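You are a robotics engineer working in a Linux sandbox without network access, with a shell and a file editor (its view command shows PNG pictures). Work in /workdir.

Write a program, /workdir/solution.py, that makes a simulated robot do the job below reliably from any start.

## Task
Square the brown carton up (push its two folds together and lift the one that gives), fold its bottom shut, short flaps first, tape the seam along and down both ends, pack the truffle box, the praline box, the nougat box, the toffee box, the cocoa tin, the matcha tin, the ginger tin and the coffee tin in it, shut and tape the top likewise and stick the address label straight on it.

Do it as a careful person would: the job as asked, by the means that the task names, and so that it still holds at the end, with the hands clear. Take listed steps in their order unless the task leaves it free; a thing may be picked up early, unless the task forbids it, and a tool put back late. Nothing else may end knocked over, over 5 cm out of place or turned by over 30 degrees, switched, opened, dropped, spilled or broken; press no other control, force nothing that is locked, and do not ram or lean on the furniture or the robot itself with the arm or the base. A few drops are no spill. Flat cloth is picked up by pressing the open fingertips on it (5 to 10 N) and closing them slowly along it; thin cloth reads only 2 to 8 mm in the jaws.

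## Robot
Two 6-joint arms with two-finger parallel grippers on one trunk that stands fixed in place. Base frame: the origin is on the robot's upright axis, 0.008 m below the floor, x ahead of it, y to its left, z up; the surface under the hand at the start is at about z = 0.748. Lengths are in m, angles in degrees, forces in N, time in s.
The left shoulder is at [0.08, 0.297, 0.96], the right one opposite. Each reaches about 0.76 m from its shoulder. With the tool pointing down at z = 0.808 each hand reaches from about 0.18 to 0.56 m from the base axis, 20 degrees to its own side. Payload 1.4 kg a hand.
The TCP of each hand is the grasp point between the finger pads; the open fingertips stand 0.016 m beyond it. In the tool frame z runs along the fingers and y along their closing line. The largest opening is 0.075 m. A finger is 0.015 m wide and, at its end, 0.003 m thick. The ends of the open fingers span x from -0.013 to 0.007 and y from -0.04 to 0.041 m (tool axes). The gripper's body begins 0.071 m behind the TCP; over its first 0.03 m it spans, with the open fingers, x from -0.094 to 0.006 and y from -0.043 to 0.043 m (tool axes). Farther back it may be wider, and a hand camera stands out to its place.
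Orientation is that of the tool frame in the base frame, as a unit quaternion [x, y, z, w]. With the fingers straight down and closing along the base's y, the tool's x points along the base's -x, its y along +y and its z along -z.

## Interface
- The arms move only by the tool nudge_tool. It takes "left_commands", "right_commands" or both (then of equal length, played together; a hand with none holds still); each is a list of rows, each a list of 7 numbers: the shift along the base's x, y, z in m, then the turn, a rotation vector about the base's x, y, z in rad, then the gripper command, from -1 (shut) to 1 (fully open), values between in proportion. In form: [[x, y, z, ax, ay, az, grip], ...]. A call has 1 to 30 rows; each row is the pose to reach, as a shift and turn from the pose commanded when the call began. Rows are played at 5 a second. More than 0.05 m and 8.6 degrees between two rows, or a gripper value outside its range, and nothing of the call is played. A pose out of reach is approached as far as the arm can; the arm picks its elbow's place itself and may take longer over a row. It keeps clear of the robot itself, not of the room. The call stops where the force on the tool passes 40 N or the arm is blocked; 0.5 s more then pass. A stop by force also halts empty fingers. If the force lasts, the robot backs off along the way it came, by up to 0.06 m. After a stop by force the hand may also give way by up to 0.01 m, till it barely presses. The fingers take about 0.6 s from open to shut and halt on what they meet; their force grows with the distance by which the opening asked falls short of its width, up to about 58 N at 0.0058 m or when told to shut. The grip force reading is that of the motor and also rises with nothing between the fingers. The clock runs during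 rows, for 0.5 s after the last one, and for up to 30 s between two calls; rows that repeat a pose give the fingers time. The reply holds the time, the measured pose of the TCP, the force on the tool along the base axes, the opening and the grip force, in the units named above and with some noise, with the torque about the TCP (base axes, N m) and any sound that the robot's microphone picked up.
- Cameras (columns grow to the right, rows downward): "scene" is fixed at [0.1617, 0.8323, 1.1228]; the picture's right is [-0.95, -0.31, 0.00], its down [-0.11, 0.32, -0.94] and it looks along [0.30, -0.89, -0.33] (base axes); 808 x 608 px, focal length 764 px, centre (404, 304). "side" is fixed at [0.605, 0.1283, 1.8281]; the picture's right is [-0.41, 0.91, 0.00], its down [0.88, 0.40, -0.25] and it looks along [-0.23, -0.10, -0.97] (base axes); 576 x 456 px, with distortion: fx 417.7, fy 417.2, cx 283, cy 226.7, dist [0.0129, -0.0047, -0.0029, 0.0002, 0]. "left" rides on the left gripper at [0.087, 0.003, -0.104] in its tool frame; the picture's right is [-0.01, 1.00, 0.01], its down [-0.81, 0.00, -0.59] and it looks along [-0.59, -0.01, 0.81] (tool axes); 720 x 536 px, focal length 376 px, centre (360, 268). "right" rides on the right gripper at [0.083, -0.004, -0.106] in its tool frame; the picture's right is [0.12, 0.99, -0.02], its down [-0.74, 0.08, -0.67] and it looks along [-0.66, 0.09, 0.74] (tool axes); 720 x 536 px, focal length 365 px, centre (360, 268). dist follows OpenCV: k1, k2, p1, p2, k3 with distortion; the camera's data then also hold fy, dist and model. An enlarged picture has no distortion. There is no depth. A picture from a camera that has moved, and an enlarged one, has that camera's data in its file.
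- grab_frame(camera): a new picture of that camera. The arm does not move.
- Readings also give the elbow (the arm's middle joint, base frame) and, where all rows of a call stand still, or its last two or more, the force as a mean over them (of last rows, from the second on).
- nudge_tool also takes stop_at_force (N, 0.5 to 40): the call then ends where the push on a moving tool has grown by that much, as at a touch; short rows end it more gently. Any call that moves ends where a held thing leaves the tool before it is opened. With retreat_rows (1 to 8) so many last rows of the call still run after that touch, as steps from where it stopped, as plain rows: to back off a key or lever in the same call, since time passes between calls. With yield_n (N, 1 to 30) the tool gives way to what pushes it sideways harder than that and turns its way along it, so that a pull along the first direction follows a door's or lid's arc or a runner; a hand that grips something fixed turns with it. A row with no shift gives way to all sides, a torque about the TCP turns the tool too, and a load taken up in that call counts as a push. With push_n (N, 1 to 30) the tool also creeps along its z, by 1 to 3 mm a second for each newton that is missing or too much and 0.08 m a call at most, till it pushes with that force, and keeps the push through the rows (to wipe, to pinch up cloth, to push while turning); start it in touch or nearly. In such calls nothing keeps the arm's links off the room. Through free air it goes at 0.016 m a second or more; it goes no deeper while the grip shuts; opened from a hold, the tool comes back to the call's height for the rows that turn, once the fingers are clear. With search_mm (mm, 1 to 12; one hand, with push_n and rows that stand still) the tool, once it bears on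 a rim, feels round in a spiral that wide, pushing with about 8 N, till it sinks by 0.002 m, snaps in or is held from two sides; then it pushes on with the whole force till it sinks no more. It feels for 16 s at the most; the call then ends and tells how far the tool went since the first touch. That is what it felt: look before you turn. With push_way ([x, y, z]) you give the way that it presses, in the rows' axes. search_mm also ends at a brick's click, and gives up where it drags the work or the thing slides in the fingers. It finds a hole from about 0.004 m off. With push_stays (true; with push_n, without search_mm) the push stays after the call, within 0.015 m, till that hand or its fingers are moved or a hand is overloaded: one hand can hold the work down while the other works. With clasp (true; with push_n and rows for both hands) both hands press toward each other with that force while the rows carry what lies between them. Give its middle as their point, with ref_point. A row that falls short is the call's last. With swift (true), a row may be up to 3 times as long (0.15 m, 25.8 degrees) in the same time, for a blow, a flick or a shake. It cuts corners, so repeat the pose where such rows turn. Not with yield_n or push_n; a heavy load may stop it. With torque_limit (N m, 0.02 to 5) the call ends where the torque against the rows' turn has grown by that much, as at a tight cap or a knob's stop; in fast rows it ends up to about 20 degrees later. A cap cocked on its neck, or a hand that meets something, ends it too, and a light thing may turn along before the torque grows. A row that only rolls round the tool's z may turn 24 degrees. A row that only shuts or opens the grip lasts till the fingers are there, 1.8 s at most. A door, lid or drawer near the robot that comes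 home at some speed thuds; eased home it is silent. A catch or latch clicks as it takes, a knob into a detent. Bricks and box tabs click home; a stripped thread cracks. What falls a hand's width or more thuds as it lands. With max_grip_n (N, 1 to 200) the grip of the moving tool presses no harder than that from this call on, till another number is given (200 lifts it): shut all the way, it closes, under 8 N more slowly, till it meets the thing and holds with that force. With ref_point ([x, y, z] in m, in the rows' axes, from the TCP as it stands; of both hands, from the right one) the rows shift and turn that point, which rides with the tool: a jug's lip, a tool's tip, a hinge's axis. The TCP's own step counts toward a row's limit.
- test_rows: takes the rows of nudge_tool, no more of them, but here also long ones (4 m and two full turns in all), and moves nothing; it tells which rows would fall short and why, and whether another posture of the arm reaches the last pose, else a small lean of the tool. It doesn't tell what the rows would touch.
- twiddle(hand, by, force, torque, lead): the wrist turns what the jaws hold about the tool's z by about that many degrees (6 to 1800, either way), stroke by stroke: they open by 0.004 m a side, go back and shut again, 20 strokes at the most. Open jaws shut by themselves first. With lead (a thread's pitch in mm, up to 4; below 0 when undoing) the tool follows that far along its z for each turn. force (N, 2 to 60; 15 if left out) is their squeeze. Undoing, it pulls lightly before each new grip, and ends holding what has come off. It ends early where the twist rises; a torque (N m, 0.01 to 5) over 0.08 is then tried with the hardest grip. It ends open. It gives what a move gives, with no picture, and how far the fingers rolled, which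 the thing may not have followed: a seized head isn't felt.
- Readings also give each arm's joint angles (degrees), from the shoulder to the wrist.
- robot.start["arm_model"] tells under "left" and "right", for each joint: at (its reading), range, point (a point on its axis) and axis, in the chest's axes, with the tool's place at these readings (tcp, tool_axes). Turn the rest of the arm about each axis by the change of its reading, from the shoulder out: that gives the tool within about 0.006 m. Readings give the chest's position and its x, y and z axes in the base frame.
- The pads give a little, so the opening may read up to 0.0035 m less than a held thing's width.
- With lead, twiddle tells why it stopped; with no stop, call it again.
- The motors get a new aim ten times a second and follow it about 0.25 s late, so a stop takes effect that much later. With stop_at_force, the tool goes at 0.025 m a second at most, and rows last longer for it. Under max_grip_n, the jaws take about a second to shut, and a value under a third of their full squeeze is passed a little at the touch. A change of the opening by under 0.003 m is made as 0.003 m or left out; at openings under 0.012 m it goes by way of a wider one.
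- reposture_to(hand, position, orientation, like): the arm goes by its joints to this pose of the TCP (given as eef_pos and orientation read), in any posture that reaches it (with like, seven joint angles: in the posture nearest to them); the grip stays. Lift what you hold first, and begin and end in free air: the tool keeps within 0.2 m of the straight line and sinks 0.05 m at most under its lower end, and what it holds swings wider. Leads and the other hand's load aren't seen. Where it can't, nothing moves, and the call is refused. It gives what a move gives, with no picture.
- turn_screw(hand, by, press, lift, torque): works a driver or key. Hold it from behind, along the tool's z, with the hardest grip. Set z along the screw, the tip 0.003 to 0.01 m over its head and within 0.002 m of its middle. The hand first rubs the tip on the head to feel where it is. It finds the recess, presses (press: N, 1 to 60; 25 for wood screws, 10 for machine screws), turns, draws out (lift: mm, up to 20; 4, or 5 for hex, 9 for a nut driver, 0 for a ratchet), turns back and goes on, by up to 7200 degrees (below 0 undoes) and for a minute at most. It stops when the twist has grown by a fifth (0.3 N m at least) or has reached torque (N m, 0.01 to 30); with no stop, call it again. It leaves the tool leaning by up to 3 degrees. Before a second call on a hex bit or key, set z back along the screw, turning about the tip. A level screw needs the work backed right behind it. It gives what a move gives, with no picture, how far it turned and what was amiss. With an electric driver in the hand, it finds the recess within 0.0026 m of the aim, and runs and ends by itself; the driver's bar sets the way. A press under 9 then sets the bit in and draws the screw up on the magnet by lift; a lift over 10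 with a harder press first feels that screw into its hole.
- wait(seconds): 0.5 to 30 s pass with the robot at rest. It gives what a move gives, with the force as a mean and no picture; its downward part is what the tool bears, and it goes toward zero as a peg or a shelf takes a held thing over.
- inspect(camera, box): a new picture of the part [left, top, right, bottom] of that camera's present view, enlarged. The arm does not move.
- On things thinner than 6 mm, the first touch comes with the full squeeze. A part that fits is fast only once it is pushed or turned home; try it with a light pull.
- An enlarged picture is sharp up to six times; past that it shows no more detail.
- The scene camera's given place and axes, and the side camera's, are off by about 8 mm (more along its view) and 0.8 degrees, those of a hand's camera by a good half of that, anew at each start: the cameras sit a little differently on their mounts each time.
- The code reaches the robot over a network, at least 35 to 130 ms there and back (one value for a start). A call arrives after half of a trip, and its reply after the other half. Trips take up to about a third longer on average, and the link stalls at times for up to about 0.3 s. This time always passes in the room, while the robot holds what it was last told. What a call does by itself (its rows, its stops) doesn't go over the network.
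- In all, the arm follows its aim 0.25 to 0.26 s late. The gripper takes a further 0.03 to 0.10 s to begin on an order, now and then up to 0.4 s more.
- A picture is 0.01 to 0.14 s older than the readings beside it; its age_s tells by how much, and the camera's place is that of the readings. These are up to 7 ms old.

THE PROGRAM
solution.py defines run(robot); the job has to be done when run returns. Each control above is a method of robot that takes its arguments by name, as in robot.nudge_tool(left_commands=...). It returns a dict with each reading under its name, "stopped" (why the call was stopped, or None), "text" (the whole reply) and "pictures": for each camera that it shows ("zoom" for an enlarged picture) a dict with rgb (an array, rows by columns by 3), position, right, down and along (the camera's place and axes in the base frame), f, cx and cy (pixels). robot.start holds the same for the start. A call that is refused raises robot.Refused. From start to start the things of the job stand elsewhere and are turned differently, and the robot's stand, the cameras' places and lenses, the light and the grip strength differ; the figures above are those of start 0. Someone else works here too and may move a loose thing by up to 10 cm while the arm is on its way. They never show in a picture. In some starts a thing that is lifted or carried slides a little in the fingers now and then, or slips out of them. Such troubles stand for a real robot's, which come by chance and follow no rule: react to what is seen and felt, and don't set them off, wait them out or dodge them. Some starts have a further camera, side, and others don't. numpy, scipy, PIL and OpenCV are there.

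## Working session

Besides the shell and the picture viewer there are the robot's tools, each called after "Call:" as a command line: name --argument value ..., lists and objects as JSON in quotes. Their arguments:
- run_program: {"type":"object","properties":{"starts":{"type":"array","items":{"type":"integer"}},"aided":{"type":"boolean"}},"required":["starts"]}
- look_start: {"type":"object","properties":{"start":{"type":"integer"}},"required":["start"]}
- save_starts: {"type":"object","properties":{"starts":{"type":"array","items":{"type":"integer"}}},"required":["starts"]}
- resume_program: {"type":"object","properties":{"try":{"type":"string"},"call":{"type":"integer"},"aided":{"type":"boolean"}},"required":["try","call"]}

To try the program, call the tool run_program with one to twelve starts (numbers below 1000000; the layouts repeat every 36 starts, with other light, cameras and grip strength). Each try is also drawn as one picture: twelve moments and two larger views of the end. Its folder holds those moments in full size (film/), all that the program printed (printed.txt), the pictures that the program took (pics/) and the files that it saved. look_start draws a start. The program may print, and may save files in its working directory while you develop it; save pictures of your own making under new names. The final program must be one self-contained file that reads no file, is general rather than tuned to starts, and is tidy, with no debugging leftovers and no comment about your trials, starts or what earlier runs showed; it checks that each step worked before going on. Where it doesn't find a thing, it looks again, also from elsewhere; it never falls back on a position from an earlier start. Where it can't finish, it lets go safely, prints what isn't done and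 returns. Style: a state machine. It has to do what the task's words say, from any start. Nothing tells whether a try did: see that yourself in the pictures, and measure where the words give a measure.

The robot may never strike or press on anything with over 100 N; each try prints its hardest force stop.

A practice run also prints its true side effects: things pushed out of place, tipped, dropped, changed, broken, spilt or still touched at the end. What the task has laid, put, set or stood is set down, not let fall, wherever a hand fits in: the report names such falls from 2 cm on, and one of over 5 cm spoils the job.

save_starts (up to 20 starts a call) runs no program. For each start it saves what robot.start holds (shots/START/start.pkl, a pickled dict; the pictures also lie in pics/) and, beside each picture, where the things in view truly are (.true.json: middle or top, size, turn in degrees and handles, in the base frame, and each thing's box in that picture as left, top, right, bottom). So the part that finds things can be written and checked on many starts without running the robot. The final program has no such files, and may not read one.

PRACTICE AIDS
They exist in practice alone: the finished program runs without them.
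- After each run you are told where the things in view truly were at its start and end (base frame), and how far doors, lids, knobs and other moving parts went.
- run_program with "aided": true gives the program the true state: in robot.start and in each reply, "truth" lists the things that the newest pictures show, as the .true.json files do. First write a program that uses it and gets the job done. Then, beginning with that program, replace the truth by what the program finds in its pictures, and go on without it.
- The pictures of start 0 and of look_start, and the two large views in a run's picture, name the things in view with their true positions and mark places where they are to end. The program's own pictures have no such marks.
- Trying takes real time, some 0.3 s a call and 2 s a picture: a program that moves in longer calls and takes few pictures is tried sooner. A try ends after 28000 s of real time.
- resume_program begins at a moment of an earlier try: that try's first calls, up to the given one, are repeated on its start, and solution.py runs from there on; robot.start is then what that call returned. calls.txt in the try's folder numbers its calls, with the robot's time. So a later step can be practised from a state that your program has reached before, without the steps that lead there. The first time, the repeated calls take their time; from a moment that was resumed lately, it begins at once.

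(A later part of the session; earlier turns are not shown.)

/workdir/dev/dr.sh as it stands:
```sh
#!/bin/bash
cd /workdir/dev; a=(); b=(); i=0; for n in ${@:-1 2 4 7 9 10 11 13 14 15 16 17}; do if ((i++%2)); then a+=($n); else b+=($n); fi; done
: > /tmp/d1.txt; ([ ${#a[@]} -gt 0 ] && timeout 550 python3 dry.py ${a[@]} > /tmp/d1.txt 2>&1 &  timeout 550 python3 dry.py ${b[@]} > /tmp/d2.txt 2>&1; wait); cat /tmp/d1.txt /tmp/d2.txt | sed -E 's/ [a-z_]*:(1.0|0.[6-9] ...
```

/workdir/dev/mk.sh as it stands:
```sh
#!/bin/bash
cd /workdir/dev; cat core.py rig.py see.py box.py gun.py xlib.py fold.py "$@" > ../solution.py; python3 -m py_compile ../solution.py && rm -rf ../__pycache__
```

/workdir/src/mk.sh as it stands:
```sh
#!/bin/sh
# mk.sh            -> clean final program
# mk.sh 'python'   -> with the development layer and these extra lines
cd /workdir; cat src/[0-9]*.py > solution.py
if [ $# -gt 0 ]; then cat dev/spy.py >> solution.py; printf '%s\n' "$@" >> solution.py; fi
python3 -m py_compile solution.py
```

```bash
cd /workdir && src/mk.sh && time dev/dr.sh 0 1 2 3 4 5 6 7 8 9 10 11 12 13 14 15 16 17 2>&1 | tail -60
```

```text
1 ok cpu 26 sim 1605 g GUN1(.37,-.67,28) C(.45,-.13,-46) g g g D g gather:.1 S(.46,-.13,-76) turn_over:.4/5s C(.43,.05,-120) pack:.3/3s C(.48,-.13,-44)
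3 ok cpu 36 sim 1558 g g GUN1(.53,-.54,36) C(.43,-.13,-46) g S(.43,-.13,-76) turn_over:.4/5s C(.36,.04,-116) pack:.3 C(.48,-.13,-44)/16s S(.49,-.07,-44)
5 ok cpu 26 sim 1596 g g GUN1(.56,-.51,36) S(.46,.02,-80) C(.41,.01,-80) C(.43,-.13,-46) stand:.5 g g g S(.43,-.13,-76) turn_over:.4/6s C(.42,.05,-120) set_up:.3 pack:.3 C(.48,-.13,-44) S(.40,-.10,-59)
7 ok cpu 25 sim 1611 g g g GUN1(.34,-.71,20) S(.46,-.04,-94) C(.41,-.04,-94) C(.43,-.13,-46) stand:.5 g g S(.43,-.13,-76) turn_over:.4/6s C(.42,.05,-120) set_up:.3 pack:.3/3s C(.48,-.13,-44)
9 ok cpu 31 sim 1630 g g g N D GUN1(.32,-.70,20) C(.43,-.13,-46) S(.43,-.13,-76) turn_over:.4/6s C(.40,.02,-120) set_up:.5 g pack:.3/3s C(.48,-.13,-44) S(.34,.08,-74) label:.4/6s
11 ok cpu 23 sim 1598 g g GUN1(.50,-.45,44) square:.4 C(.45,-.13,-46) g g g g gather:.4 S(.46,-.13,-76) turn_over:.4/5s C(.43,.05,-120) pack:.3/3s C(.48,-.13,-44)
13 ok cpu 24 sim 1614 g g GUN1(.43,-.65,20) prepare:.5/5s C(.48,-.15,-46) g g g g D g gather:.0 S(.49,-.16,-76) turn_over:.4/5s C(.46,.05,-120) pack:.3/3s C(.48,-.13,-44)
15 ok cpu 22 sim 1583 g GUN1(.44,-.65,20) square:.4 C(.48,-.15,-46) stand:.5 g g g D g g D g D g gather:.0 S(.49,-.16,-76) turn_over:.4/4s C(.46,.05,-120) pack:.3 C(.48,-.13,-44)
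17 ok cpu 26 sim 1669 g g g g GUN1(.42,-.53,36) square:.3 S(.55,.17,-93) C(.50,.17,-93) C(.43,-.13,-46) stand:.4 g S(.43,-.13,-76) turn_over:.4/5s C(.42,.05,-120) set_up:.4 pack:.3 C(.48,-.13,-44) S(.52,-.10,-44) label:.4 S(.46,-.04,-44)
0 ok cpu 39 sim 1545 g g N D GUN1(.55,-.55,-92)/16s S(.43,-.01,-89) C(.38,-.01,-89) C(.43,-.13,-46) stand:.5 g S(.43,-.13,-76) turn_over:.4/6s C(.42,.05,-120) set_up:.3 pack:.3 C(.43,-.16,-53)
2 ok cpu 30 sim 1756 g g g g GUN1(.29,-.58,20) square:.3 S(.52,.05,-83) C(.47,.04,-83) C(.45,-.13,-46) stand:.4 g g g g D g D g gather:.0 S(.46,-.13,-76) turn_over:.4/5s C(.43,.03,-120) pack:.3 C(.48,-.13,-44) S(.46,-.10,-59) S(.46,-.07,-59)
4 ok cpu 29 sim 1622 g g g g GUN1(.25,-.60,4) S(.43,.08,-69) C(.38,.06,-69) C(.43,-.13,-46) stand:.4 g S(.43,-.13,-76) turn_over:.4/7s C(.42,.05,-120) set_up:.3 pack:.3 C(.48,-.13,-44) S(.43,-.10,-44)
6 ok cpu 22 sim 1567 g GUN1(.47,-.62,28) C(.43,-.13,-46) g g g S(.43,-.13,-76) turn_over:.4/5s C(.42,.05,-120) set_up:.3 pack:.3 C(.48,-.13,-44)
8 ok cpu 27 sim 1646 g g g GUN1(.49,-.61,28) S(.46,-.01,-88) C(.41,-.01,-88) C(.43,-.13,-46) stand:.5 S(.43,-.13,-76) turn_over:.4/5s C(.42,.05,-120) set_up:.3 pack:.3/3s C(.48,-.13,-44) S(.46,-.10,-44)
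10 ok cpu 26 sim 1648 g g g g GUN1(.44,-.65,20) prepare:.5/5s square:.1 C(.43,-.13,-46) g g S(.43,-.13,-76) turn_over:.4/6s C(.42,.05,-120) set_up:.3 pack:.3/3s C(.48,-.13,-44) S(.49,-.10,-44)
12 ok cpu 26 sim 1599 g g GUN1(.47,-.62,20) S(.46,-.01,-83) C(.41,-.02,-83) C(.43,-.13,-46) stand:.5 S(.43,-.13,-76) turn_over:.4/7s C(.42,.05,-120) set_up:.3 pack:.3 C(.48,-.13,-44) S(.46,-.10,-44)
14 ok cpu 28 sim 1642 g g g g GUN1(.50,-.59,-108) g S(.46,-.04,-95) C(.41,-.04,-95) C(.43,-.13,-46) stand:.5 g S(.43,-.13,-76) turn_over:.4/5s C(.36,.04,-116) pack:.3 C(.48,-.13,-44) S(.40,-.10,-74) label:.5/4s
16 ok cpu 20 sim 1651 g g GUN1(.44,-.59,28) square:.3 C(.43,-.13,-46) g g S(.43,-.13,-76) turn_over:.4/3s C(.40,.04,-96) C(.42,.05,-120) pack:.3 C(.48,-.13,-44) S(.46,-.04,-44)
real	4m7.477s
user	8m0.792s
sys	0m0.460s
```

```bash
cd /workdir && cat src/91_job.py
```

```text
# ---------------------------------------------------------------- the job

class Job(Worker):
    """The state machine. Each state does one step, or finds it done, and names the next state."""
    STEPS = ('squaring the carton', 'folding its bottom', 'taping its bottom', 'packing the goods', 'folding its top',
             'taping its top', 'sticking the label on')
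    WAY_OUT = {'give_up': 'clear_hands', 'return_gun': 'clear_hands', 'clear_hands': None}

    def __init__(self, robot):
        super().__init__(robot)
        self.state, self.done, self.visits, self.failures = 'survey', 0, Counter(), Counter()
        self.resume, self.given_up, self.creased, self.jams = None, False, {}, 0

    @property
    def stage(self):
        """What visits and failures are counted by."""
        return self.state, self.done, sum(good.packed for good in self.goods)

    def care(self, usual):
        """1 for the usual number of visits to a state, and less as it has to make do."""
        return np.interp(self.visits[self.stage], (usual, usual + 6), (1, .1))

    def observe(self):
        likely, self.likely = self.likely, []
        return self.see_carton(*likely)

    @property
    def place(self):
        """Where the carton is to stand for the step at hand."""
        return self.places[np.clip(self.done - 2, 0, 2)]

    def set_right(self, fitness, care):
        """Bring the carton back to its place if it has strayed too far: by a long flap while one stands. Tells whether it had."""
        carton, place = self.carton, self.place
        if fitness(carton) > .35 * care * fitness(place):
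            return False
        if min(carton.folds[side] for side in SIDES) < 20:
            self.carry_toward(place, care)
        else:
            self.slide(carton.placed(place.foot, place.pose.yaw))
        self.observe()
        return True

    def survey(self):
        views = self.calibrate()
        missing = [thing for thing in [self.card, self.feeder, self.gun, *self.goods] if not self.find(thing, views)]
        for thing in missing:
            arm = self.left if isinstance(thing, Good) else self.right
            if thing is not self.card:
                self.search(thing, arm, self.carton.foot + vec(.05, arm.side * .33, 0))
        return 'prepare'

    def prepare(self):
        """While the carton lies flat, put the gun and the goods out of the way of the work."""
        self.places = [self.work_place(Carton(closed=closed), packing) for closed, packing in ((False, False), (True, True), (True, False))]
        zone = self.course()
        self.reserved = np.vstack([zone, zone_of(*self.places, wider=.06)])
        if self.make_room(zone):
            return 'prepare'
        if not self.gun_turned:
            self.turn_gun(zone)
        return 'square'

    def square(self):
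        carton = self.observe()
        if not carton.lying or carton.corner > 45:
            return 'stand'
        self.open_up(1.25 + .15 * min(self.failures[self.stage], 2))
        return 'square'

    def stand(self):
        """Bring the carton upright and square to where it can be shut."""
        carton, care = self.carton, self.care(4)
        if carton.lying and carton.corner < 45:
            return 'square'
        square = not carton.lying and abs(carton.corner - 90) < 10 - 4 * care
        if square and self.fit_for_shutting(carton) > .5 * care * self.fit_for_shutting(self.place):
            self.done, self.creased, self.jams = max(self.done, 1), {}, 0
            return 'fold'
        if carton.lying or carton.closed or not self.true_up(self.place):
            self.carry_toward(self.place, care)
        self.observe()
        return 'stand'

    def proud_flap(self):
        """The short flap that may be in the long ones' way: one that could not be squeezed home, after jams each in turn."""
        ends = sorted(ENDS, key=lambda side: -self.creased.get(side, 0))
        doubtful = self.jams or self.creased.get(ends[0], 0) > PROUD
        return ends[self.jams // 2 % 2] if doubtful and self.failures[self.stage] < 3 else None

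    def fold(self):
        carton = self.carton
        if carton.lying:
            return 'stand'
        if self.set_right(self.fit_for_shutting, self.care(9)):
            return 'fold'
        standing = [side for side, fold in carton.folds.items() if fold < (45 if side in ENDS else 36)]
        fresh = [side for side in ENDS if side not in self.creased and max(carton.folds[long] for long in SIDES) < 10]
        if standing and standing[0] in ENDS:
            self.bend(standing[0])
        elif fresh:
            self.creased[fresh[0]] = self.crease(fresh[0], .012 if carton.closed or self.jams else .017)
        elif not standing:
            self.done = 5 if carton.closed else 2
            return 'tape'
        else:
            return self.fold_long(*standing)
        self.observe()
        return 'fold'

    def fold_long(self, side, second=None):
        """If a long flap of the empty carton jams, the short ones are first squeezed once more."""
        self.bend(side, second and self.proud_flap())
        if self.observe().folds[side] < 36:
            self.creased, self.jams = self.creased if self.carton.closed or self.jams else {}, self.jams + 1
        return 'fold'

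    def tape(self):
        if self.set_right(self.fit_for_taping, self.care(1)):
            return 'tape'
        self.make_room(zone_of(taping_plan().best(self.right, self.carton.pose, self.fixed())))
        if self.gun_step(self.gun.pose, True).merit <= 0:
            self.turn_gun()
        self.take_gun(True)
        self.roll_tape(.01 + .002 * self.failures[self.stage])
        self.lay_gun(self.gun.pose)
        return 'check_tape'

    def check_tape(self):
        carton = self.observe()
        if min(carton.folds[side] for side in SIDES) < 78:
            return 'fold'
        if self.bare_spots():
            print('The tape is missing in places.')
            if self.visits[self.stage] < 3 + self.failures[('tape', *self.stage[1:])]:
                return 'tape'
        self.done = 6 if carton.closed else 3
        return 'label' if carton.closed else 'gather'

    def gather(self):
        """Fetch the far goods while the carton is not in the arm's way."""
        far = [good for good in self.by_distance(self.goods) if norm((good.pose.p - self.left.chain.base)[:2]) > .52]
        if not far or self.visits[self.stage] > 18 or self.failures[self.stage] > 3:
            return 'turn_over'
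        self.shift_good(far[0], zone_of(self.place, wider=.02))
        return 'gather'

    def turn_over(self):
        if self.observe().closed:
            return 'set_up'
        self.tip_over(self.place)
        return 'turn_over'

    def set_up(self):
        """Bring the carton, open end up, to where it can be packed."""
        care = self.care(3)
        if not self.carton.lying and self.fit_for_packing(self.carton) > .65 * care * self.fit_for_packing(self.place):
            return 'pack'
        self.carry_toward(self.place, care)
        self.observe()
        return 'set_up'

    def pack(self):
        waiting = [good for good in self.goods if not good.packed]
        if not waiting:
            self.observe()
            self.done = 4
            return 'stand'
        place = PLACES[-len(waiting)]
        goods = self.by_distance(good for good in waiting if isinstance(good, place[0]))
        merits = {tilt: self.packing(self.carton, place, tilt).merit for tilt in tilts(place)}
        if max(merits.values()) <= 0:
            return 'set_up'
        for beside in PLACES[:-len(waiting)] if self.blocked[place] else ():
            if beside[:2] == (Box, place[1]):
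                aims = self.enter(beside, max(merits, key=merits.get), 0)
                self.thread(aims[:4])
                self.shove(aims)
        choices = [(merit, (good, tilt)) for tilt, merit in merits.items() if merit > .6 * max(merits.values())
                   for good in goods if not good.lying]
        choice = pick_best(choices, lambda choice, least: self.picking(*choice, OFF_MIDDLE, least=max(least, .3)).merit)
        if choice:
            self.stow(choice[0], place, choice[1])
        else:
            self.shift_good(goods[0])
        return 'pack'

    def label(self):
        merit, *how = self.labelling(self.observe())
        if merit < (.72 if self.visits[self.stage] < 3 else .1) and not self.right.held:
            goal = self.sliding_goal(self.carton, lambda goal, least: self.labelling(goal, least / .6)[0] * .6, 2)
            if self.labelling(goal)[0] > merit * 1.2:
                self.slide(goal)
                return 'label'
        check(how, 'the hands cannot bring the label to the carton')
        self.stick_label(*how)
        carton, label = self.observe(), Label('label')
        check(label.refine(self.views, carton.pose @ how[3]), 'the label is not on the carton')
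        if abs(wrap(label.pose.yaw - carton.pose.yaw, 180)) > 8:
            print('The label is stuck on askew.')
        self.done = 7
        return 'return_gun'

    @property
    def gun_is_back(self):
        home = self.gun_home
        return not home or not self.right.held and norm(self.gun.pose.p - home.p) < .04 and angle(self.gun.pose.R, home.R) < 23

    def return_gun(self):
        if self.gun_is_back:
            return 'clear_hands'
        pose, merit = self.home_for_gun(self.carton)
        if not self.right.held and self.gun_step(self.gun.pose, False).merit <= 0:
            self.turn_gun()
        elif merit > .3:
            if not self.right.held:
                self.take_gun(False)
            self.lay_gun(pose)
            self.confirm(self.gun, self.right)
        else:
            self.slide(self.sliding_goal(self.observe(), lambda goal, _: self.home_for_gun(goal)[1] * 1.5))
            self.observe()
        return 'return_gun'

    def clear_hands(self):
        self.travel({arm: raised(arm, arm.side * 30) for arm in self.arms if not arm.held}, self.blocks(), Arm.FULL)
        return None

    def draw_back(self):
        """After a trouble: take all force off, let go of what is not carried, and raise the hands."""
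        for arm in self.arms:
            arm.relax()
            arm.aim, arm.busy = Aim(arm.pose), False
            if arm.held and arm.width < arm.held.WIDTHS[0]:
                arm.held.upset, arm.held = True, None
        self.go({arm: arm.aim.exerting(opening=None if arm.held else min(arm.width + .02, Arm.FULL)) for arm in self.arms}, hold=2)
        for arm in self.arms:
            start, other = arm.aim.pose, self.other(arm).balls()
            least = min(gap_between(arm.balls(), other)[0] - .005, -.005)
            way = list(takewhile(lambda pose: arm.reach(pose) > 0 and gap_between(arm.balls(arm.solve(pose)[0]), other)[0] > least, (
                start.back(.02 * (not arm.held)) + Z * z for z in np.linspace(0, max(TABLE_ABOUT + .22 - start.p[2], .05), 9))))
            if way:
                self.go({arm: way}, speed=.07)
        return 'take_stock' if self.table and not self.given_up else self.resume

    def take_stock(self):
        if self.left.held:
            self.set_good_aside()
        self.observe()
        if self.right.held is self.gun:
            self.lay_gun(self.gun.pose)
        return self.resume

    def give_up(self):
        """Put down whatever the hands hold."""
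        if self.left.held:
            self.set_good_aside()
        if self.right.held is self.gun:
            self.lay_gun(self.gun.pose)
        return 'return_gun' if self.table else None

    def step(self):
        """Do one state. One that fails is taken up again; one that keeps failing leads to the way out."""
        state, stage = self.state, self.stage
        self.visits[stage] += 1
        try:
            check(self.visits[stage] < 30, 'there is no headway')
            self.state = getattr(self, state)()
        except (Trouble, ValueError, ArithmeticError, cv2.error) as trouble:
            print(f'{state}: {trouble}')
            self.failures[stage] += 1
            if state not in ('draw_back', 'take_stock'):
                self.resume = 'check_tape' if state == 'tape' else state
            if self.failures[stage] > 5:
                self.resume, self.given_up = self.resume and self.WAY_OUT.get(self.resume, 'give_up'), True
            self.state = self.resume if state == 'draw_back' else 'draw_back'

    def run(self):
        while self.state:
            self.step()
        left = self.STEPS[self.done:] + ('putting the tape gun back',) * (not self.gun_is_back)
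        print('Not done: ' + ', '.join(left) + '.' if left else 'The carton is packed, taped and labelled.')


def run(robot):
    Job(robot).run()
```

```bash
cd /workdir && cat src/8_moving.py
```

```text
# ---------------------------------------------------------------- moving things about

def gap_to(points, radii, blocks):
    return min((block.distance(points) - radii).min() for block in blocks)


def zone_of(*parts, wider=0.):
    """Balls (x, y, z, radius) for the room that cartons and steps take."""
    return np.vstack([np.column_stack([part.swept[0][0], part.swept[1] - .02]) if isinstance(part, Step)
                      else np.pad(part.points(), ((0, 0), (0, 1)), constant_values=.008 + wider) for part in parts])


def between(a, b, share, lift=0.):
    """The carton part of the way from one rest to another, with its lowest edge so high over the table."""
    yaw, roll = a.pose.yaw + wrap(b.pose.yaw - a.pose.yaw) * share, 90 * (a.lying + (int(b.lying) - a.lying) * share)
    carton = a.changed(tip_at(a.middle + (b.middle - a.middle) * share, rot(Z, yaw) @ rot(X, roll), vec(0, 0, -WALL / 2)))
    return a.changed(carton.pose + Z * (a.foot[2] + lift - carton.foot[2]))


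class Mover(Cell):
    """Takes, carries and puts down the goods, the gun and the carton."""

    def __init__(self, robot):
        super().__init__(robot)
        self.gun_home, self.gun_turned, self.roller = None, False, None
        self.places, self.reserved, self.blocked = [], NOWHERE, Counter()

    def grid(self, xs, ys, step=.02):
        points = np.array([(x, y, self.table.z) for x in np.arange(*xs, step) for y in np.arange(*ys, step)])
        return points[self.table.inside(points) > 0]

    def surroundings(self):
        """What the carton and the hands have to keep clear of; the goods can be put aside."""
        return self.fixed() + (self.gun.blocks() if self.gun_turned and not self.right.held else [])

    def room_for(self, carton):
        points = carton.points()
        return min((self.table.inside(points).min() + .035) / .04, gap_to(points, 0, self.surroundings()[1:] + ROBOT) / .025, 1)

    def in_the_way(self, zone):
        return [thing for thing in self.loose() if gap_to(zone[:, :3], zone[:, 3], thing.blocks()) < .008]

    def by_distance(self, things):
        return sorted(things, key=lambda thing: norm(thing.pose.p - self.left.chain.base))

    def make_room(self, zone):
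        """Put aside whatever stands in a zone. Tells whether there was any."""
        things = self.in_the_way(zone)
        for thing in self.by_distance(things):
            if thing is self.gun:
                self.turn_gun(zone)
            else:
                self.shift_good(thing, zone)
        return bool(things)

    def grasp(self, thing, step, opening, force):
        arm = step.arm
        self.approach(step, opening=opening)
        slip = self.confirm(thing, arm)
        above, there = (aim.within(slip) for aim in step.aims)
        self.go({arm: [above, there]}, speed=.07, hold=1)
        self.settle(arm, tolerance=.002, tries=3)
        check(norm(arm.lag()) < .007, f'the hand does not get down to the {thing.name}')
        self.jaws(arm, 0, hold=5, max_grip_n=force)
        check(thing.WIDTHS[0] < arm.width < thing.WIDTHS[1], f'the {thing.name} is not in the jaws')
        arm.held, arm.grip = thing, thing.pose.inv() @ there.pose

    def lift(self, arm):
        self.back_off({arm: Z * .04 - arm.aim.pose.R[:, 2] * .015}, .06)
        check(arm.width > arm.held.WIDTHS[0], f'the {arm.held.name} slipped from the jaws')

    def lower(self, step):
        """Bring what a hand holds down along a step, until it rests. A gun that has sagged in the jaws touches early."""
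        arm = step.arm
        self.go({arm: [*step.aims[1:-1], step.aims[-1] + Z * .007]}, speed=.08, hold=1)
        if arm.lag()[2] > -.011:
            self.settle(arm, tries=2)
        elif arm.held is not self.gun:
            self.go({arm: step.aims[-2::-1]})
            raise Trouble(f'something lies where the {arm.held.name} is to go')
        self.go({arm: step.aims[-1].exerting(-Z * (arm.held.WEIGHT + .8))}, speed=.03, hold=1)

    def release(self, arm, opening):
        thing, pose = arm.held, arm.pose @ arm.grip.inv()
        thing.pose, arm.held = flat((*pose.p[:2], self.table.z), pose.yaw), None
        self.go({arm: arm.aim.exerting(opening=opening)}, hold=3)

    def put_down(self, step, opening):
        self.approach(step)
        self.lower(step)
        self.release(step.arm, opening)
        self.back_off({step.arm: Z * .07})

    # the goods

    def picking(self, good, tilt, short=0., askew=False, least=0.):
        return picking_plan(good.square, tilt, short, askew).best(self.left, good.pose, self.blocks(good), None, least)

    def take_good(self, good, step):
        askew = good.square and abs(wrap(bearing(step.aims[1].pose.R[:, 1]) - good.pose.yaw, 90)) > 5
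        self.grasp(good, step, Arm.FULL if askew else .064, 10)

    def drag_good(self, good):
        arm, top = self.left, good.pose.p + Z * (2 * Good.ON_SIDE.p[2] if good.lying else Good.HEIGHT)
        step = dragging_plan().best(arm, flat(top, bearing(top - arm.chain.base)), self.blocks(good))
        check(step.merit > 0, f'the hand cannot get at the {good.name}')
        self.approach(step, opening=0)
        slip = self.confirm(good, arm) @ top - top
        slip = max((slip, slip / 2, slip * 0), key=lambda slip: min(arm.reach(step.aims[1].pose + slip), 1))
        above, on, near = (aim + slip for aim in step.aims)
        self.go({arm: [above, on]}, speed=.04, hold=2)
        self.go({arm: [near, near.exerting() + Z * .03]}, speed=.03, hold=1)
        self.relocate(good, arm, good.pose + (near.pose.p - on.pose.p) * .7)

    def shift_good(self, good, zone=NOWHERE):
        """Put a good where it is handy and out of the way, upright if that can be. One too far to grip is drawn nearer."""
        arm = self.left
        step = righting_plan().best(arm, good.pose, self.blocks(good), None, .2) if good.lying else Step()
        if step.merit > 0:
            self.take_good(good, step)
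            arm.grip, good.lying = Good.ON_SIDE.inv() @ arm.grip, False
        else:
            grip = pick_best([(1 - tilt / 100 - short * 15, (tilt, short, not good.lying)) for tilt in (0, 15, 30, 40, 46) for short in {0, .006 * (tilt < 40)}],
                             lambda grip, least: self.picking(good, *grip, max(least, .15)).merit)
            if not grip:
                return self.drag_good(good)
            self.take_good(good, self.picking(good, *grip))
        self.lift(arm)
        self.set_good_aside(zone)

    def set_good_aside(self, zone=NOWHERE):
        arm, blocks, spots = self.left, self.blocks(), self.grid((.2, .66), (-.1, .75), .015)
        off = np.abs(np.linalg.norm((spots - arm.chain.base)[:, :2], axis=1) - .35)
        free = np.min([block.distance(spots + Z * .02) for block in blocks[1:] + ROBOT], 0)
        worth = np.min([(free - .036) / .03, (self.table.inside(spots) - .035) / .02, (self.clearance(zone)(spots) - .044) / .02], 0)
        worth = np.clip(worth, 0, 1) * np.maximum(1 - (off / .14) ** 2, .25 - off)
        worth *= np.clip((self.clearance(self.reserved)(spots) - .03) / .025, .4, 1)
        plan = Plan([(arm.held.lying * abs(yaw - 180) / 30, [Aim(flat(Z * z, yaw) @ arm.grip) for z in (.05, 0)])
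                     for yaw in range(0, 360, 15)], .064)
        spot = pick_best([(w, flat(spot, bearing(spot - arm.chain.base))) for w, spot in zip(worth, spots) if w > 0],
                         lambda spot, least: plan.best(arm, spot, blocks, None, least).merit)
        check(spot, f'there is no room to put the {arm.held.name} aside')
        self.put_down(plan.best(arm, spot, blocks), min(arm.width + .018, Arm.FULL))

    def clearance(self, zone):
        """A function that tells how far points on the table are from the low part of a zone."""
        free, origin = np.ones(CELLS.shape[:2], np.uint8), CELLS[0, 0, :2]
        for x, y, _, radius in (zone[zone[:, 2] - zone[:, 3] < self.table.z + .08] - (*origin, 0, 0)) / CELL:
            cv2.circle(free, (round(y), round(x)), round(radius), 0, -1)
        far = cv2.distanceTransform(free, cv2.DIST_L2, 5) * CELL
        return lambda points: far[tuple(np.moveaxis(np.clip((points[..., :2] - origin) / CELL + .5, 0, vec(*far.shape) - 1).astype(int), -1, 0))]

    # the tape gun

    def gun_step(self, pose, reverse, cartons=()):
        return gun_plan(reverse).best(self.right, pose, self.blocks(self.gun) + [block for carton in cartons for block in carton.blocks()])

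    def take_gun(self, reverse):
        step = self.gun_step(self.gun.pose, reverse)
        check(step.merit > 0, 'the hand cannot get at the tape gun')
        self.grasp(self.gun, step, .045, 200)
        self.gun_home, self.roller = self.gun_home or self.gun.pose, self.see_roller() if reverse else None
        self.lift(self.right)

    def see_roller(self):
        """Where in the tool's frame the roller of the gripped gun is seen to be."""
        arm, view = self.right, self.look(self.right)
        hand = arm.pose
        fit = max((Fit(lambda x: self.gun.solids(hand @ twist(x) @ arm.grip.inv()), (0, 0, 0, 0, sag, 0), (.003, .001, .003, .01, .12, .01),
                       [view], (40, 28, 18, 12, 8, 5, 4, 3)) for sag in (0, -.1, .1)), key=lambda fit: fit.share)
        return twist(fit.x) @ arm.grip.inv() @ Gun.ROLLER

    def nudge_gun(self):
        """Push the gun ahead until the hand has room at its handle."""
        arm, gun = self.right, self.gun
        far = next((far for far in (.02, .03, .04, .05, .06, .08) if self.gun_step(gun.pose @ Pose(X * (far - .008)), False).merit > .3), None)
        step = nudging_plan(far).best(arm, gun.pose, self.blocks(gun)) if far else Step()
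        check(step.merit > 0, 'the hand cannot get at the tape gun')
        self.approach(step, opening=0)
        slip = self.confirm(gun, arm)
        self.gun_home = self.gun_home or gun.pose
        _, behind, ahead = (aim.within(slip) for aim in step.aims)
        self.go({arm: [behind, ahead.exerting(gun.pose.R[:, 0] * 2)]}, speed=.04, hold=1)
        self.settle(arm, tolerance=.004, tries=1)
        self.back_off({arm: Z * .06 - gun.pose.R[:, 0] * .02})
        self.relocate(gun, arm, gun.pose @ Pose(X * far))

    def gun_spot(self, zone, grips):
        """A free place for the gun in which the hand reaches it with these grips."""
        blocks, gun, choices = self.blocks(self.gun)[1:] + ROBOT, self.gun, []
        handles, needed, wanted = self.grid((.16, .6), (-.8, .1), .015), self.clearance(zone), self.clearance(self.reserved)
        for yaw in range(-180, 180, 8):
            R = rot(Z, yaw)
            places = handles - R @ vec(-.03, 0, 0)
            reach = np.min([self.right.chain.solve_all(places + R @ grip.p + Z * z, np.tile(R @ grip.R, (len(places), 1, 1)))[1]
                            for grip in map(gun_grip, grips) for z in (0, .06)], 0)
            places, reach = places[reach > 4], reach[reach > 4]
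            centres = places[:, None] + gun.BALLS[:, :3] @ R.T
            free = np.min([(block.distance(centres) - gun.BALLS[:, 3]).min(1) for block in blocks], 0)
            worth = np.min([np.minimum(reach / 16, 1), (free - .004) / .02, (self.table.inside(centres[:, :15]).min(1) - .01) / .03,
                            ((needed(centres) - gun.BALLS[:, 3]).min(1) - .012) / .025], 0)
            worth *= np.clip((wanted(centres) - gun.BALLS[:, 3]).min(1) / .025, .3, 1)
            worth *= 1 - np.linalg.norm(places - gun.pose.p, axis=1) * .4 - (places[:, 1] + .8) * .4
            choices += [(w, Pose(place, R)) for w, place in zip(worth, places) if w > 0]
        return pick_best(choices, lambda pose, _: min(self.gun_step(pose, reverse, self.places).merit for reverse in grips))

    def turn_gun(self, zone=NOWHERE):
        """Lay the gun where it can be taken either way round, or at least out of the way."""
        turned = self.gun_spot(zone, (False, True))
        spot = turned or self.gun_spot(zone, (False,))
        check(spot, 'there is no room to lay the tape gun')
        ahead, reverse = (self.gun_step(self.gun.pose, reverse).merit > .1 for reverse in (False, True))
        reverse = bool(reverse and turned and not ahead)
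        if not ahead and not reverse:
            self.nudge_gun()
        self.take_gun(reverse)
        self.lay_gun(spot)
        self.gun_turned = bool(turned)

    def home_for_gun(self, carton):
        """The gun's own place, or one close by that the hand has more room at, and its merit with the carton here."""
        blocks, column = self.fixed() + carton.blocks(), [Block(flat(carton.foot, carton.pose.yaw), (LONG / 2, SHORT / 2, 1))]

        def merit(pose, least=0.):
            balls = self.gun.balls(pose)
            room = min(gap_to(balls[:, :3], balls[:, 3], column) / .04, gap_to(balls[:, :3], balls[:, 3], blocks[1:]) / .01)
            return min(room, gun_plan(False).best(self.right, pose, blocks, None, least).merit) if room > least else 0

        pose = pick_best([(1 - norm((x, y)) * 20 - abs(turn) / 50, self.gun_home @ flat((x, y, 0), turn)) for x, y, turn in product(
            (-.01, 0, .01, .02, .03), (-.01, 0, .01), (-16, -8, 0, 8, 16))], merit, .6)
        return pose, merit(pose) if pose else 0

    def lay_gun(self, pose):
        arm = self.right
        self.put_down(Step(1, arm, [Aim(pose @ arm.grip + Z * z) for z in (.045, 0)], arm.hand()), .045)

    # the carton

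    def carrying(self, carton, goal, least=0.):
        """The best pinch of a flap by which the carton gets to a goal, and the carton on that way."""
        leads = (20, 20, 20, 20, 16, 10, 0) if carton.lying else (0,) * 5
        shares = np.linspace(0, 1, len(leads))
        stages = [between(carton, goal, share, .008 * carton.lying * (0 < share < 1)) for share in shares]
        blocks, frames = self.surroundings(), [stage.pose for stage in stages[:1] + stages]
        room = min(min(gap_to(stage.points(), 0, blocks[1:] + ROBOT) for stage in stages[1:]) / .015, 1)
        if room <= least:
            return Step(), stages
        step = finest(pinch_plan(side, round(carton.corner), leads).best(arm, frames, blocks, None, least)
                      for arm in self.arms for side in (('back',) if carton.lying else SIDES + ENDS * carton.closed)
                      if abs(carton.folds[side]) < 25)
        step.merit = min(step.merit, room)
        return step, stages

    def goal_toward(self, carton, target):
        """Where to stand the carton next: at the target if one carry gets it there, else as near as can be."""
        choices = [(1 - abs(wrap(yaw - carton.pose.yaw)) / 900, (target.foot, yaw)) for yaw in (target.pose.yaw, target.pose.yaw + 180)]
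        choices += [(.45 - norm(foot - target.foot) - abs(wrap(yaw - target.pose.yaw, 180)) / 500, (foot, yaw))
                    for foot in self.grid((.28, .58), (-.2, .2), .04) for yaw in carton.pose.yaw + np.arange(-60, 61, 20)]

        def merit(choice, least):
            goal = carton.placed(*choice)
            room = self.room_for(goal)
            return room if room <= least else min(room, self.carrying(carton, goal, least)[0].merit)

        choice = pick_best(choices, merit, .7)
        return choice and carton.placed(*choice)

    def fit_for_standing(self, carton, target, least=0.):
        """How well a lying carton can be stood up, at best right at the target."""
        goals = ((1, target.foot, target.pose.yaw), (.7, carton.foot + carton.pose.R[:, 2] * .03, carton.pose.yaw))
        return max(worth * self.carrying(carton, carton.placed(foot, yaw), least)[0].merit for worth, foot, yaw in goals)

    def sliding(self, start, goal, least=0.):
        frames = [flat(carton.foot, carton.pose.yaw) for carton in (between(start, goal, share) for share in (0, 0, 0, 0, .25, .5, .75, 1))]
        blocks = self.table.blocks(.011) + self.surroundings()[1:]
        shape = round(start.corner), start.lying, start.closed, *(round(fold / 45) * 45 for fold in start.folds.values())
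        return max(([sliding_plan(arm.side, arm.side * across, *shape).best(arm, frames, blocks, None, least) for arm in self.arms]
                    for across in ((0,) if start.lying else (1, -1))), key=lambda steps: min(step.merit for step in steps))

    def sliding_goal(self, start, fitness, scope=1):
        """The nearest place that is fit, to which both hands can slide the carton."""
        def merit(choice, least):
            goal = start.placed(*choice, start.lying)
            value = self.room_for(goal)
            if value > least:
                value = min(value, fitness(goal, least))
            return min(value, *(step.merit * 1.5 for step in self.sliding(start, goal, least / 1.5))) if value > least else value

        choice = pick_best([(1 - (norm(foot - start.foot) * 2 + abs(turn) / 150) / scope, (foot, start.pose.yaw + turn))
                            for foot in self.grid((.34, .56), (-.16, .2), .03 * scope) for turn in range(-30 * scope, 16, 15)], merit, .6)
        check(choice, 'there is no room to slide the carton to')
        return start.placed(*choice, start.lying)

    def next_rest(self, carton, target, care=1.):
        """Where the carton goes next on its way to a target, and the steps and stages of that move."""
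        if carton.lying and self.fit_for_standing(carton, target) < .4 * care:
            goal = self.sliding_goal(carton, lambda goal, least: self.fit_for_standing(goal, target, least / .75) * .75)
            return goal, self.sliding(carton, goal), [between(carton, goal, share) for share in (.3, .6, 1)]
        goal = self.goal_toward(carton, target)
        check(goal, 'the hands cannot carry the carton from where it is')
        step, stages = self.carrying(carton, goal)
        return goal, [step], stages[1:]

    def slide(self, goal):
        """Take the carton between both hands and slide it over the table."""
        steps = self.sliding(self.carton, goal)
        check(min(step.merit for step in steps) > 0, 'the hands cannot slide the carton')
        self.make_room(zone_of(*steps, goal, between(self.carton, goal, .5)))
        self.approach(*steps, opening=0 if goal.lying else .04)
        self.confirm_carton()
        self.carton, self.likely = goal, [self.carton]
        self.go({step.arm: step.aims[1:4] for step in steps}, speed=.04, hold=1)
        self.go({step.arm: step.aims[4:] for step in steps}, speed=.05, spin=15, hold=1)
        inward = {arm: unit(arm.aim.force * (1, 1, 0)) for arm in self.arms}
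        for _ in range(0 if goal.lying else 2):
            give = np.mean([arm.lag() @ inward[arm] for arm in self.arms])
            for arm in self.arms:
                arm.urge((arm.lag() - inward[arm] * give) * (.8, .8, 0))
            self.play({arm: [arm.aim] * 2 for arm in self.arms})
        self.back_off({arm: Z * .01 - inward[arm] * (.025 if goal.lying else .035) for arm in self.arms})

    def pinch(self, *steps):
        self.approach(*steps, opening=.045)
        self.confirm_carton()
        self.go({step.arm: step.aims[1] for step in steps}, speed=.06, hold=1)
        self.settle(*(step.arm for step in steps), tolerance=.003)
        for step in steps:
            self.jaws(step.arm, 0, hold=4, max_grip_n=200)
            check(step.arm.width < .008, 'the flap is not in the jaws')

    def unpinch(self, *arms):
        self.go({arm: arm.aim.exerting(opening=.035) for arm in arms}, hold=3)
        self.back_off({arm: Z * .03 - arm.aim.pose.R[:, 2] * .03 for arm in arms}, .06)

    def carry_toward(self, target, care):
        """Take the carton by a flap and stand it at the target, or else bring it nearer to that."""
        goal, steps, stages = self.next_rest(self.carton, target, care)
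        if goal.lying:
            return self.slide(goal)
        step, = steps
        self.make_room(zone_of(step, *stages))
        self.pinch(step)
        self.carton, self.likely = goal.facing(target.pose.yaw), [self.carton]
        stopped = self.go({step.arm: step.aims[2:]}, speed=.07, spin=20, hold=2)
        self.settle(step.arm, tolerance=.004, tries=1)
        self.unpinch(step.arm)
        check(not stopped, f'the carton was not carried all the way: {stopped}')
```

```bash
cd /workdir && cat dev/tr.sh; grep -v "bare 0" runs/102_start40/log.txt | tail -50 | cut -c1-220
```

```text
#!/bin/sh
# tr.sh run from to   (repeats of the carton's truth and of the caller are left out)
awk -v a=$2 -v b=$3 '{n=substr($1,2)+0} n>=a && n<=b' /workdir/runs/$1/trace.txt | python3 -c "
import sys,re
last=who=None
for l in sys.stdin:
    head,_,rest=l.rstrip().partition(' | '); t,_,x=rest.partition(' !! '); n,_,w,h=head.split(' ',3)
    h=re.sub(r'-0([,)])',r'0\1',h).replace('(',' ').replace(')','')
    print(n,'' if w==who else w.split('.')[-1],h,'' if t==last else '|'+t,re.sub(r'[\[\]\x27]|heard: |,? ?stops so far: .','',x)[:40]); last,who=t,w
"
= tape -> check_tape #384 644s cpu50
  #389 see 1.25 (534,71,131) y-22 UP c89 f90/90/91/91 | T(534,72,132) y-22 t90 c88 f90/92/90/90?
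= check_tape -> gather #391 662s cpu55
gather: the coffee tin was not where it had been
= gather -> draw_back #401 681s cpu56
= draw_back -> take_stock #404 688s cpu56
  #408 see 1.24 (537,70,130) y-22 UP c88 f90/90/90/90 | T(534,72,132) y-22 t90 c88 f91/92/90/90?
= take_stock -> gather #408 692s cpu57
  #411 coffee tin off (7,-1) 0
= gather -> gather #421 715s cpu57
= gather -> turn_over #421 715s cpu57
  #425 see 1.25 (537,71,130) y-22 UP c88 f90/90/89/90 | T(534,72,132) y-22 t90 c88 f91/92/90/90?
turn_over: there is no room to slide the carton to
= turn_over -> draw_back #425 720s cpu64
= draw_back -> take_stock #428 733s cpu64
  #432 see 1.22 (535,69,130) y-22 UP c88 f90/90/89/91 | T(534,72,132) y-22 t90 c88 f91/92/90/90?
= take_stock -> turn_over #432 735s cpu64
  #436 see 1.21 (535,69,130) y-22 UP c88 f90/90/88/91 | T(534,72,132) y-22 t90 c88 f91/92/90/90?
turn_over: there is no room to slide the carton to
= turn_over -> draw_back #436 736s cpu70
= draw_back -> take_stock #439 749s cpu70
  #443 see 1.22 (535,69,130) y-22 UP c88 f90/90/89/91 | T(534,72,132) y-22 t90 c88 f91/92/90/90?
= take_stock -> turn_over #443 751s cpu70
  #447 see 1.21 (535,69,130) y-22 UP c88 f90/90/89/91 | T(534,72,132) y-22 t90 c88 f91/92/90/90?
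turn_over: there is no room to slide the carton to
= turn_over -> draw_back #447 752s cpu77
= draw_back -> take_stock #450 765s cpu77
  #454 see 1.22 (535,69,130) y-22 UP c88 f90/90/89/91 | T(534,72,132) y-22 t90 c88 f91/92/90/90?
= take_stock -> turn_over #454 766s cpu77
  #458 see 1.22 (535,69,130) y-22 UP c88 f90/90/89/91 | T(534,72,132) y-22 t90 c88 f91/92/90/90?
turn_over: there is no room to slide the carton to
= turn_over -> draw_back #458 768s cpu83
= draw_back -> take_stock #461 781s cpu83
  #465 see 1.22 (535,69,130) y-22 UP c88 f91/90/88/91 | T(534,72,132) y-22 t90 c88 f91/92/90/90?
= take_stock -> turn_over #465 782s cpu83
  #469 see 1.22 (535,69,130) y-22 UP c88 f91/90/88/91 | T(534,72,132) y-22 t90 c88 f91/92/90/90?
turn_over: there is no room to slide the carton to
= turn_over -> draw_back #469 784s cpu89
= draw_back -> take_stock #472 796s cpu89
  #476 see 1.22 (535,69,130) y-22 UP c88 f91/90/89/91 | T(534,72,132) y-22 t90 c88 f91/92/90/90?
= take_stock -> turn_over #476 798s cpu89
  #480 see 1.22 (535,69,130) y-22 UP c88 f91/90/89/91 | T(534,72,132) y-22 t90 c88 f91/92/90/90?
turn_over: there is no room to slide the carton to
= turn_over -> draw_back #480 799s cpu96
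= draw_back -> give_up #483 812s cpu96
= give_up -> return_gun #483 812s cpu96
= return_gun -> return_gun #497 838s cpu96
= return_gun -> clear_hands #497 838s cpu96
= clear_hands -> None #498 841s cpu96
Not done: packing the goods, folding its top, taping its top, sticking the label on.
```

```bash
cd /workdir && grep -n "^def " dev/u.py | cut -c1-150; cat dev/spy.py | head -150
```

```text
7:def start_of(n): return pickle.load(open(f'/workdir/shots/{n}/start.pkl','rb'))
8:def arms_of(n):
10:def survey_views(n, arms, names=None, run='059'):
17:def truth_of(n): return pickle.load(open(f'/workdir/runs/059_start{n}/truth.pkl','rb'))
18:def grid(ims, cols, path='/tmp/g.png'):
22:def drawn(found, w=400, crop=False):
31:def show(fits, cols=3, w=500, crop=False):
33:def calibrated(n):
41:def state(run,n=None):
43:def view(run,name):
45:def why(arm,pose,blocks,opening=.045,hand=None):
49:def unfolded(v,c,px=2000):
57:def truths(run):
62:def inside(run, calls, n0=None):
74:def labels(run, a, b):
81:def stows(run):
93:def fits_of(run):
100:def cfit(views,guess,z):
104:def jumps(run):
118:def bends(run,side):
132:def packed(run,n):
135:def placings(run):
146:def tape_checks(pat):
152:def end_patch(job,views,side,px=1100):
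156:def true_c(job,truth,guess):
158:def sightings(pat):
165:def refit(run,n,pose,folds,F={}):
173:def cropped(v,c,w=400):
176:def bend_calls(pat):
184:def shoves(pat):
201:def gun_offsets(pat):


# ================================================================ development layer
import glob, io, os, pickle, time, traceback
np.set_printoptions(precision=3, suppress=True, linewidth=170)


def dumps(x):
    class P(pickle.Pickler):
        def persistent_id(s, o):
            if isinstance(o, type) and globals().get(o.__name__) is o and o.__name__ != 'Counter':
                return o.__name__
            if isinstance(o, np.ndarray) and o.dtype == np.uint8 and o.ndim == 3 and o.size > 1e6:
                return cv2.imencode('.jpg', o, [cv2.IMWRITE_JPEG_QUALITY, 97])[1].tobytes()
            if isinstance(o, Colour):
                return next((k for k in ('BROWN', 'RED', 'AMBER', 'NAVY', 'DARK', 'WHITE', 'CREAM') if globals()[k] is o), None)
    f = io.BytesIO(); P(f, 4).dump(x); return f.getvalue()


def load(path):
    class U(pickle.Unpickler):
        def persistent_load(s, k): return cv2.imdecode(np.frombuffer(k, np.uint8), 1) if isinstance(k, bytes) else globals()[k]
    return U(open(path, 'rb')).load()


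shout = print
if '__file__' not in globals() or 'dev' not in __file__:
    def print(*a, **k): shout(*a, file=open('log.txt', 'a'))


def mm(v): return '(' + ','.join('%.0f' % (k * 1e3) for k in v) + ')'


Thing.upset = False


class Spy(Job):
    LOUD, doubts = (), 0

    def __init__(s, robot):
        s.n, s.truth, s.G, s.t, s.cpu = 0, {}, Pose(), 0, time.process_time()
        s.note(robot.start)
        super().__init__(robot)

    def note(s, r):
        s.t = r.get('time', s.t)
        s.truth.update({t['name']: dict(t, n=s.n) for t in r.get('truth') or []})

    def call(s, name, **k):
        s.n += 1
        r = super().call(name, **k); s.note(r)
        if name == 'nudge_tool':
            s.extra += [l for l in r['text'].split('\n') if not (l.startswith(('left_', 'right_', 'chest', 'time', 'stops so far')) or 'joints allow' in l)]
            open('truths.pkl', 'ab').write(pickle.dumps((s.n, s.truth, [(a.q, a.width, a.force, a.nominal.solve(Pose(a.command.p + k[a.name + '_commands'][-1][:3], Rotation.from_rotvec(k[a.name + '_commands'][-1][3:6]).as_matrix() @ a.command.R))[0] + a.errors[:6] if a.name + '_commands' in k else None, a.bias) for a in s.arms])))
        return r

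    def play(s, rows, **k):
        s.extra = []
        stopped = super().play(rows, **k)
        who = [f.name for f in traceback.extract_stack()[:-1] if f.name not in ('play', 'go', 'call', 'follow', 'move', 'approach')][-2:]
        line = '#%d %.0fs %s ' % (s.n, s.t, '.'.join(who)) + ' '.join(
            '%s%s e%s F%s w%.0f' % (a.name[0], mm(a.pose @ a.aim.at - Z * (s.table.z if s.table else 0)), mm(-a.lag()), mm(a.force / 1e3), a.width * 1e3)
            for a in rows) + ' | ' + s.carton_truth() + (' !! %s %s' % (stopped or '', s.extra) if s.extra or stopped else '')
        open('trace.txt', 'a').write(line + '\n')
        if stopped or any('rip' not in e for e in s.extra): print('  !!', s.n, '.'.join(who), stopped, [e[:90] for e in s.extra])
        return stopped

    def true_carton(s):
        T, c = s.truth, s.carton
        if c is None or 'brown carton back wall' not in T: return None
        middle = s.G @ ((vec(*T['brown carton']['centre']) + T['brown carton back wall']['centre']) / 2)
        flaps = [t for k, t in T.items() if k.endswith('flap')]
        yaw = c.pose.yaw + wrap(T['brown carton']['yaw'] + s.G.yaw - c.pose.yaw, 180)
        c = c.placed(vec(*middle[:2], s.table.z), yaw, c.lying)
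        near = {k: min(flaps, key=lambda t: norm(s.G @ vec(*t['pivot']) - c.hinge(k)[0].p)) for k in c.folds}
        return middle, yaw, T['brown carton']['tilt'], T['brown carton left wall']['now'], {k: t['now'] for k, t in near.items()}, near

    def carton_truth(s):
        try:
            middle, yaw, tilt, corner, folds, _ = s.true_carton()
            return 'T%s y%.0f t%.0f c%.0f f%s' % (mm(middle - Z * s.table.z), yaw, tilt, corner, '/'.join('%.0f' % f for f in folds.values())) + '?' * (s.n - min(s.truth[k]['n'] for k in ('brown carton', 'brown carton back wall', 'brown carton left wall')) > 3)
        except Exception:
            return ''

    def look(s, arm=None):
        view = super().look(arm); view.name = '%d%s' % (s.n, arm.name[0] if arm else 's')
        d = dict(view.__dict__, rgb=cv2.imencode('.png', view.rgb, [cv2.IMWRITE_PNG_COMPRESSION, 1])[1], arm=arm and arm.name)
        os.makedirs('v', exist_ok=True); open('v/%s.pkl' % view.name, 'wb').write(dumps((d, s.truth)))
        return view

    def calibrate(s):
        views = super().calibrate()
        t = s.truth.get('brown carton')
        if t:
            s.G = flat(s.carton.foot, s.carton.pose.yaw) @ flat((vec(*t['centre']) + s.truth['brown carton back wall']['centre']) / 2 * (1, 1, 0) + Z * t['foot_top_z'][0], t['yaw']).inv()
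            print('gauge', mm(s.G @ s.carton.foot - s.carton.foot), '%.1f' % s.G.yaw)
        return views

    def true_pose(s, thing):
        t = s.truth.get({'tape gun': 'red tape gun', 'label feeder': 'address label'}.get(thing.name, thing.name))
        return t and flat(s.G @ vec(*t['centre']), t.get('yaw', 0) + s.G.yaw + 90 * (thing is s.feeder))

    def compare(s, thing, limit=0):
        t = s.true_pose(thing)
        if t and thing.pose:
            d, a = (thing.pose.p - t.p)[:2], 0 if isinstance(thing, Tin) else wrap(thing.pose.yaw - t.yaw, 90 if isinstance(thing, Box) else 360)
            if norm(d) > limit or abs(a) > limit * 1e3: print('  #%d %s off %s %.0f' % (s.n, thing.name, mm(d), a))

    def find(s, thing, views):
        r = super().find(thing, views)
        s.compare(thing, .008) if r else print('  not found', thing.name)
        return r

    def confirm(s, thing, arm):
        try: return super().confirm(thing, arm)
        finally: s.compare(thing, .004)

    def fit_carton(s, views, guess, *a, **k):
        r = super().fit_carton(views, guess, *a, **k)
        open('fits.pkl', 'ab').write(dumps(([v.name for v in views], guess, s.table.z, s.G, s.truth, s.state)))
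        s.fitted = max(getattr(s, 'fitted', (0, 0, 0)), (s.n, *r[:2]), key=lambda k: k[:2])
        return r

    def seen(s, tag):
        _, share, c = s.fitted
        print('  #%d %s %.2f %s y%.0f %s c%.0f f%s | %s' % (s.n, tag, share, mm(c.middle - Z * s.table.z), c.pose.yaw, 'LY' if c.lying else 'UP', c.corner,
                                                          '/'.join('%.0f' % f for f in c.folds.values()), s.carton_truth()))

    def see_carton(s, *others):
        try: return super().see_carton(*others)
        finally: s.seen('see')

    def confirm_carton(s, *a, **k):
        try: return super().confirm_carton(*a, **k)
        except Trouble:
            s.seen('CONF'); raise

    def see_roller(s):
        r = super().see_roller(); print('  #%d slip' % s.n, mm(s.right.grip @ r - Gun.ROLLER)); return r

    def bare_spots(s):
        r = super().bare_spots(); print('  #%d bare %d facing %.2f' % (s.n, r, unit(s.right.pose @ s.mounts[s.right].p - s.carton.hinge('right')[0].p) @ s.carton.pose.R[:, 0])); return r

    def course(s):
        print('  places', [mm(p.foot[:2]) + '%.0f' % p.pose.yaw for p in s.places]); return super().course()

    def step(s):
        was = s.state
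        super().step(); s.keep()
        print('= %s -> %s #%d %.0fs cpu%.0f' % (was, s.state, s.n, s.t, time.process_time() - s.cpu), flush=True)
```

```bash
cd /workdir && grep -v "bare 0" runs/102_start40/log.txt | head -70 | cut -c1-200 | tail -42
```

```text
  #233 see 1.25 (458,-160,131) y-47 UP c88 f68/2/-5/-0 | T(458,-159,132) y-46 t90 c88 f66/-0/-5/-0?
= fold -> fold #233 402s cpu38
  #254 see 1.25 (448,-139,131) y-45 UP c89 f56/65/-4/-1 | T(448,-137,132) y-44 t90 c88 f53/67/-5/-0?
= fold -> fold #254 429s cpu40
  !! 264 fold.crease None ['stopped in row 2 (right hand): the held thing left the tool; the commanded pose is now the']
  #270 see 1.24 (449,-141,130) y-42 UP c88 f93/65/-4/-1 | T(447,-140,132) y-41 t90 c88 f99/67/-5/-0?
= fold -> fold #270 455s cpu42
  !! 281 fold.crease None ['stopped in row 2 (right hand): the held thing left the tool; the commanded pose is now the']
  #287 see 1.24 (448,-142,130) y-43 UP c88 f93/93/-4/-1 | T(448,-140,132) y-42 t90 c88 f99/94/-5/-0?
= fold -> fold #287 480s cpu43
  #307 see 1.28 (446,-149,130) y-44 UP c88 f93/93/37/-1 | T(445,-149,132) y-43 t90 c88 f99/92/36/0?
= fold -> fold #307 507s cpu45
  #327 see 1.27 (460,-138,130) y-44 UP c88 f93/93/36/47 | T(459,-137,132) y-43 t90 c88 f91/92/36/46?
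= fold -> fold #327 535s cpu47
= fold -> tape #327 535s cpu48
  #333 slip (2,-1,1)
  #337 slip (1,-1,-2)
  !! 373 cut_tape.press_roller None ['heard: snap']
= tape -> check_tape #384 644s cpu50
  #389 see 1.25 (534,71,131) y-22 UP c89 f90/90/91/91 | T(534,72,132) y-22 t90 c88 f90/92/90/90?
= check_tape -> gather #391 662s cpu55
gather: the coffee tin was not where it had been
= gather -> draw_back #401 681s cpu56
= draw_back -> take_stock #404 688s cpu56
  #408 see 1.24 (537,70,130) y-22 UP c88 f90/90/90/90 | T(534,72,132) y-22 t90 c88 f91/92/90/90?
= take_stock -> gather #408 692s cpu57
  #411 coffee tin off (7,-1) 0
= gather -> gather #421 715s cpu57
= gather -> turn_over #421 715s cpu57
  #425 see 1.25 (537,71,130) y-22 UP c88 f90/90/89/90 | T(534,72,132) y-22 t90 c88 f91/92/90/90?
turn_over: there is no room to slide the carton to
= turn_over -> draw_back #425 720s cpu64
= draw_back -> take_stock #428 733s cpu64
  #432 see 1.22 (535,69,130) y-22 UP c88 f90/90/89/91 | T(534,72,132) y-22 t90 c88 f91/92/90/90?
= take_stock -> turn_over #432 735s cpu64
  #436 see 1.21 (535,69,130) y-22 UP c88 f90/90/88/91 | T(534,72,132) y-22 t90 c88 f91/92/90/90?
turn_over: there is no room to slide the carton to
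= turn_over -> draw_back #436 736s cpu70
= draw_back -> take_stock #439 749s cpu70
  #443 see 1.22 (535,69,130) y-22 UP c88 f90/90/89/91 | T(534,72,132) y-22 t90 c88 f91/92/90/90?
= take_stock -> turn_over #443 751s cpu70
  #447 see 1.21 (535,69,130) y-22 UP c88 f90/90/89/91 | T(534,72,132) y-22 t90 c88 f91/92/90/90?
```

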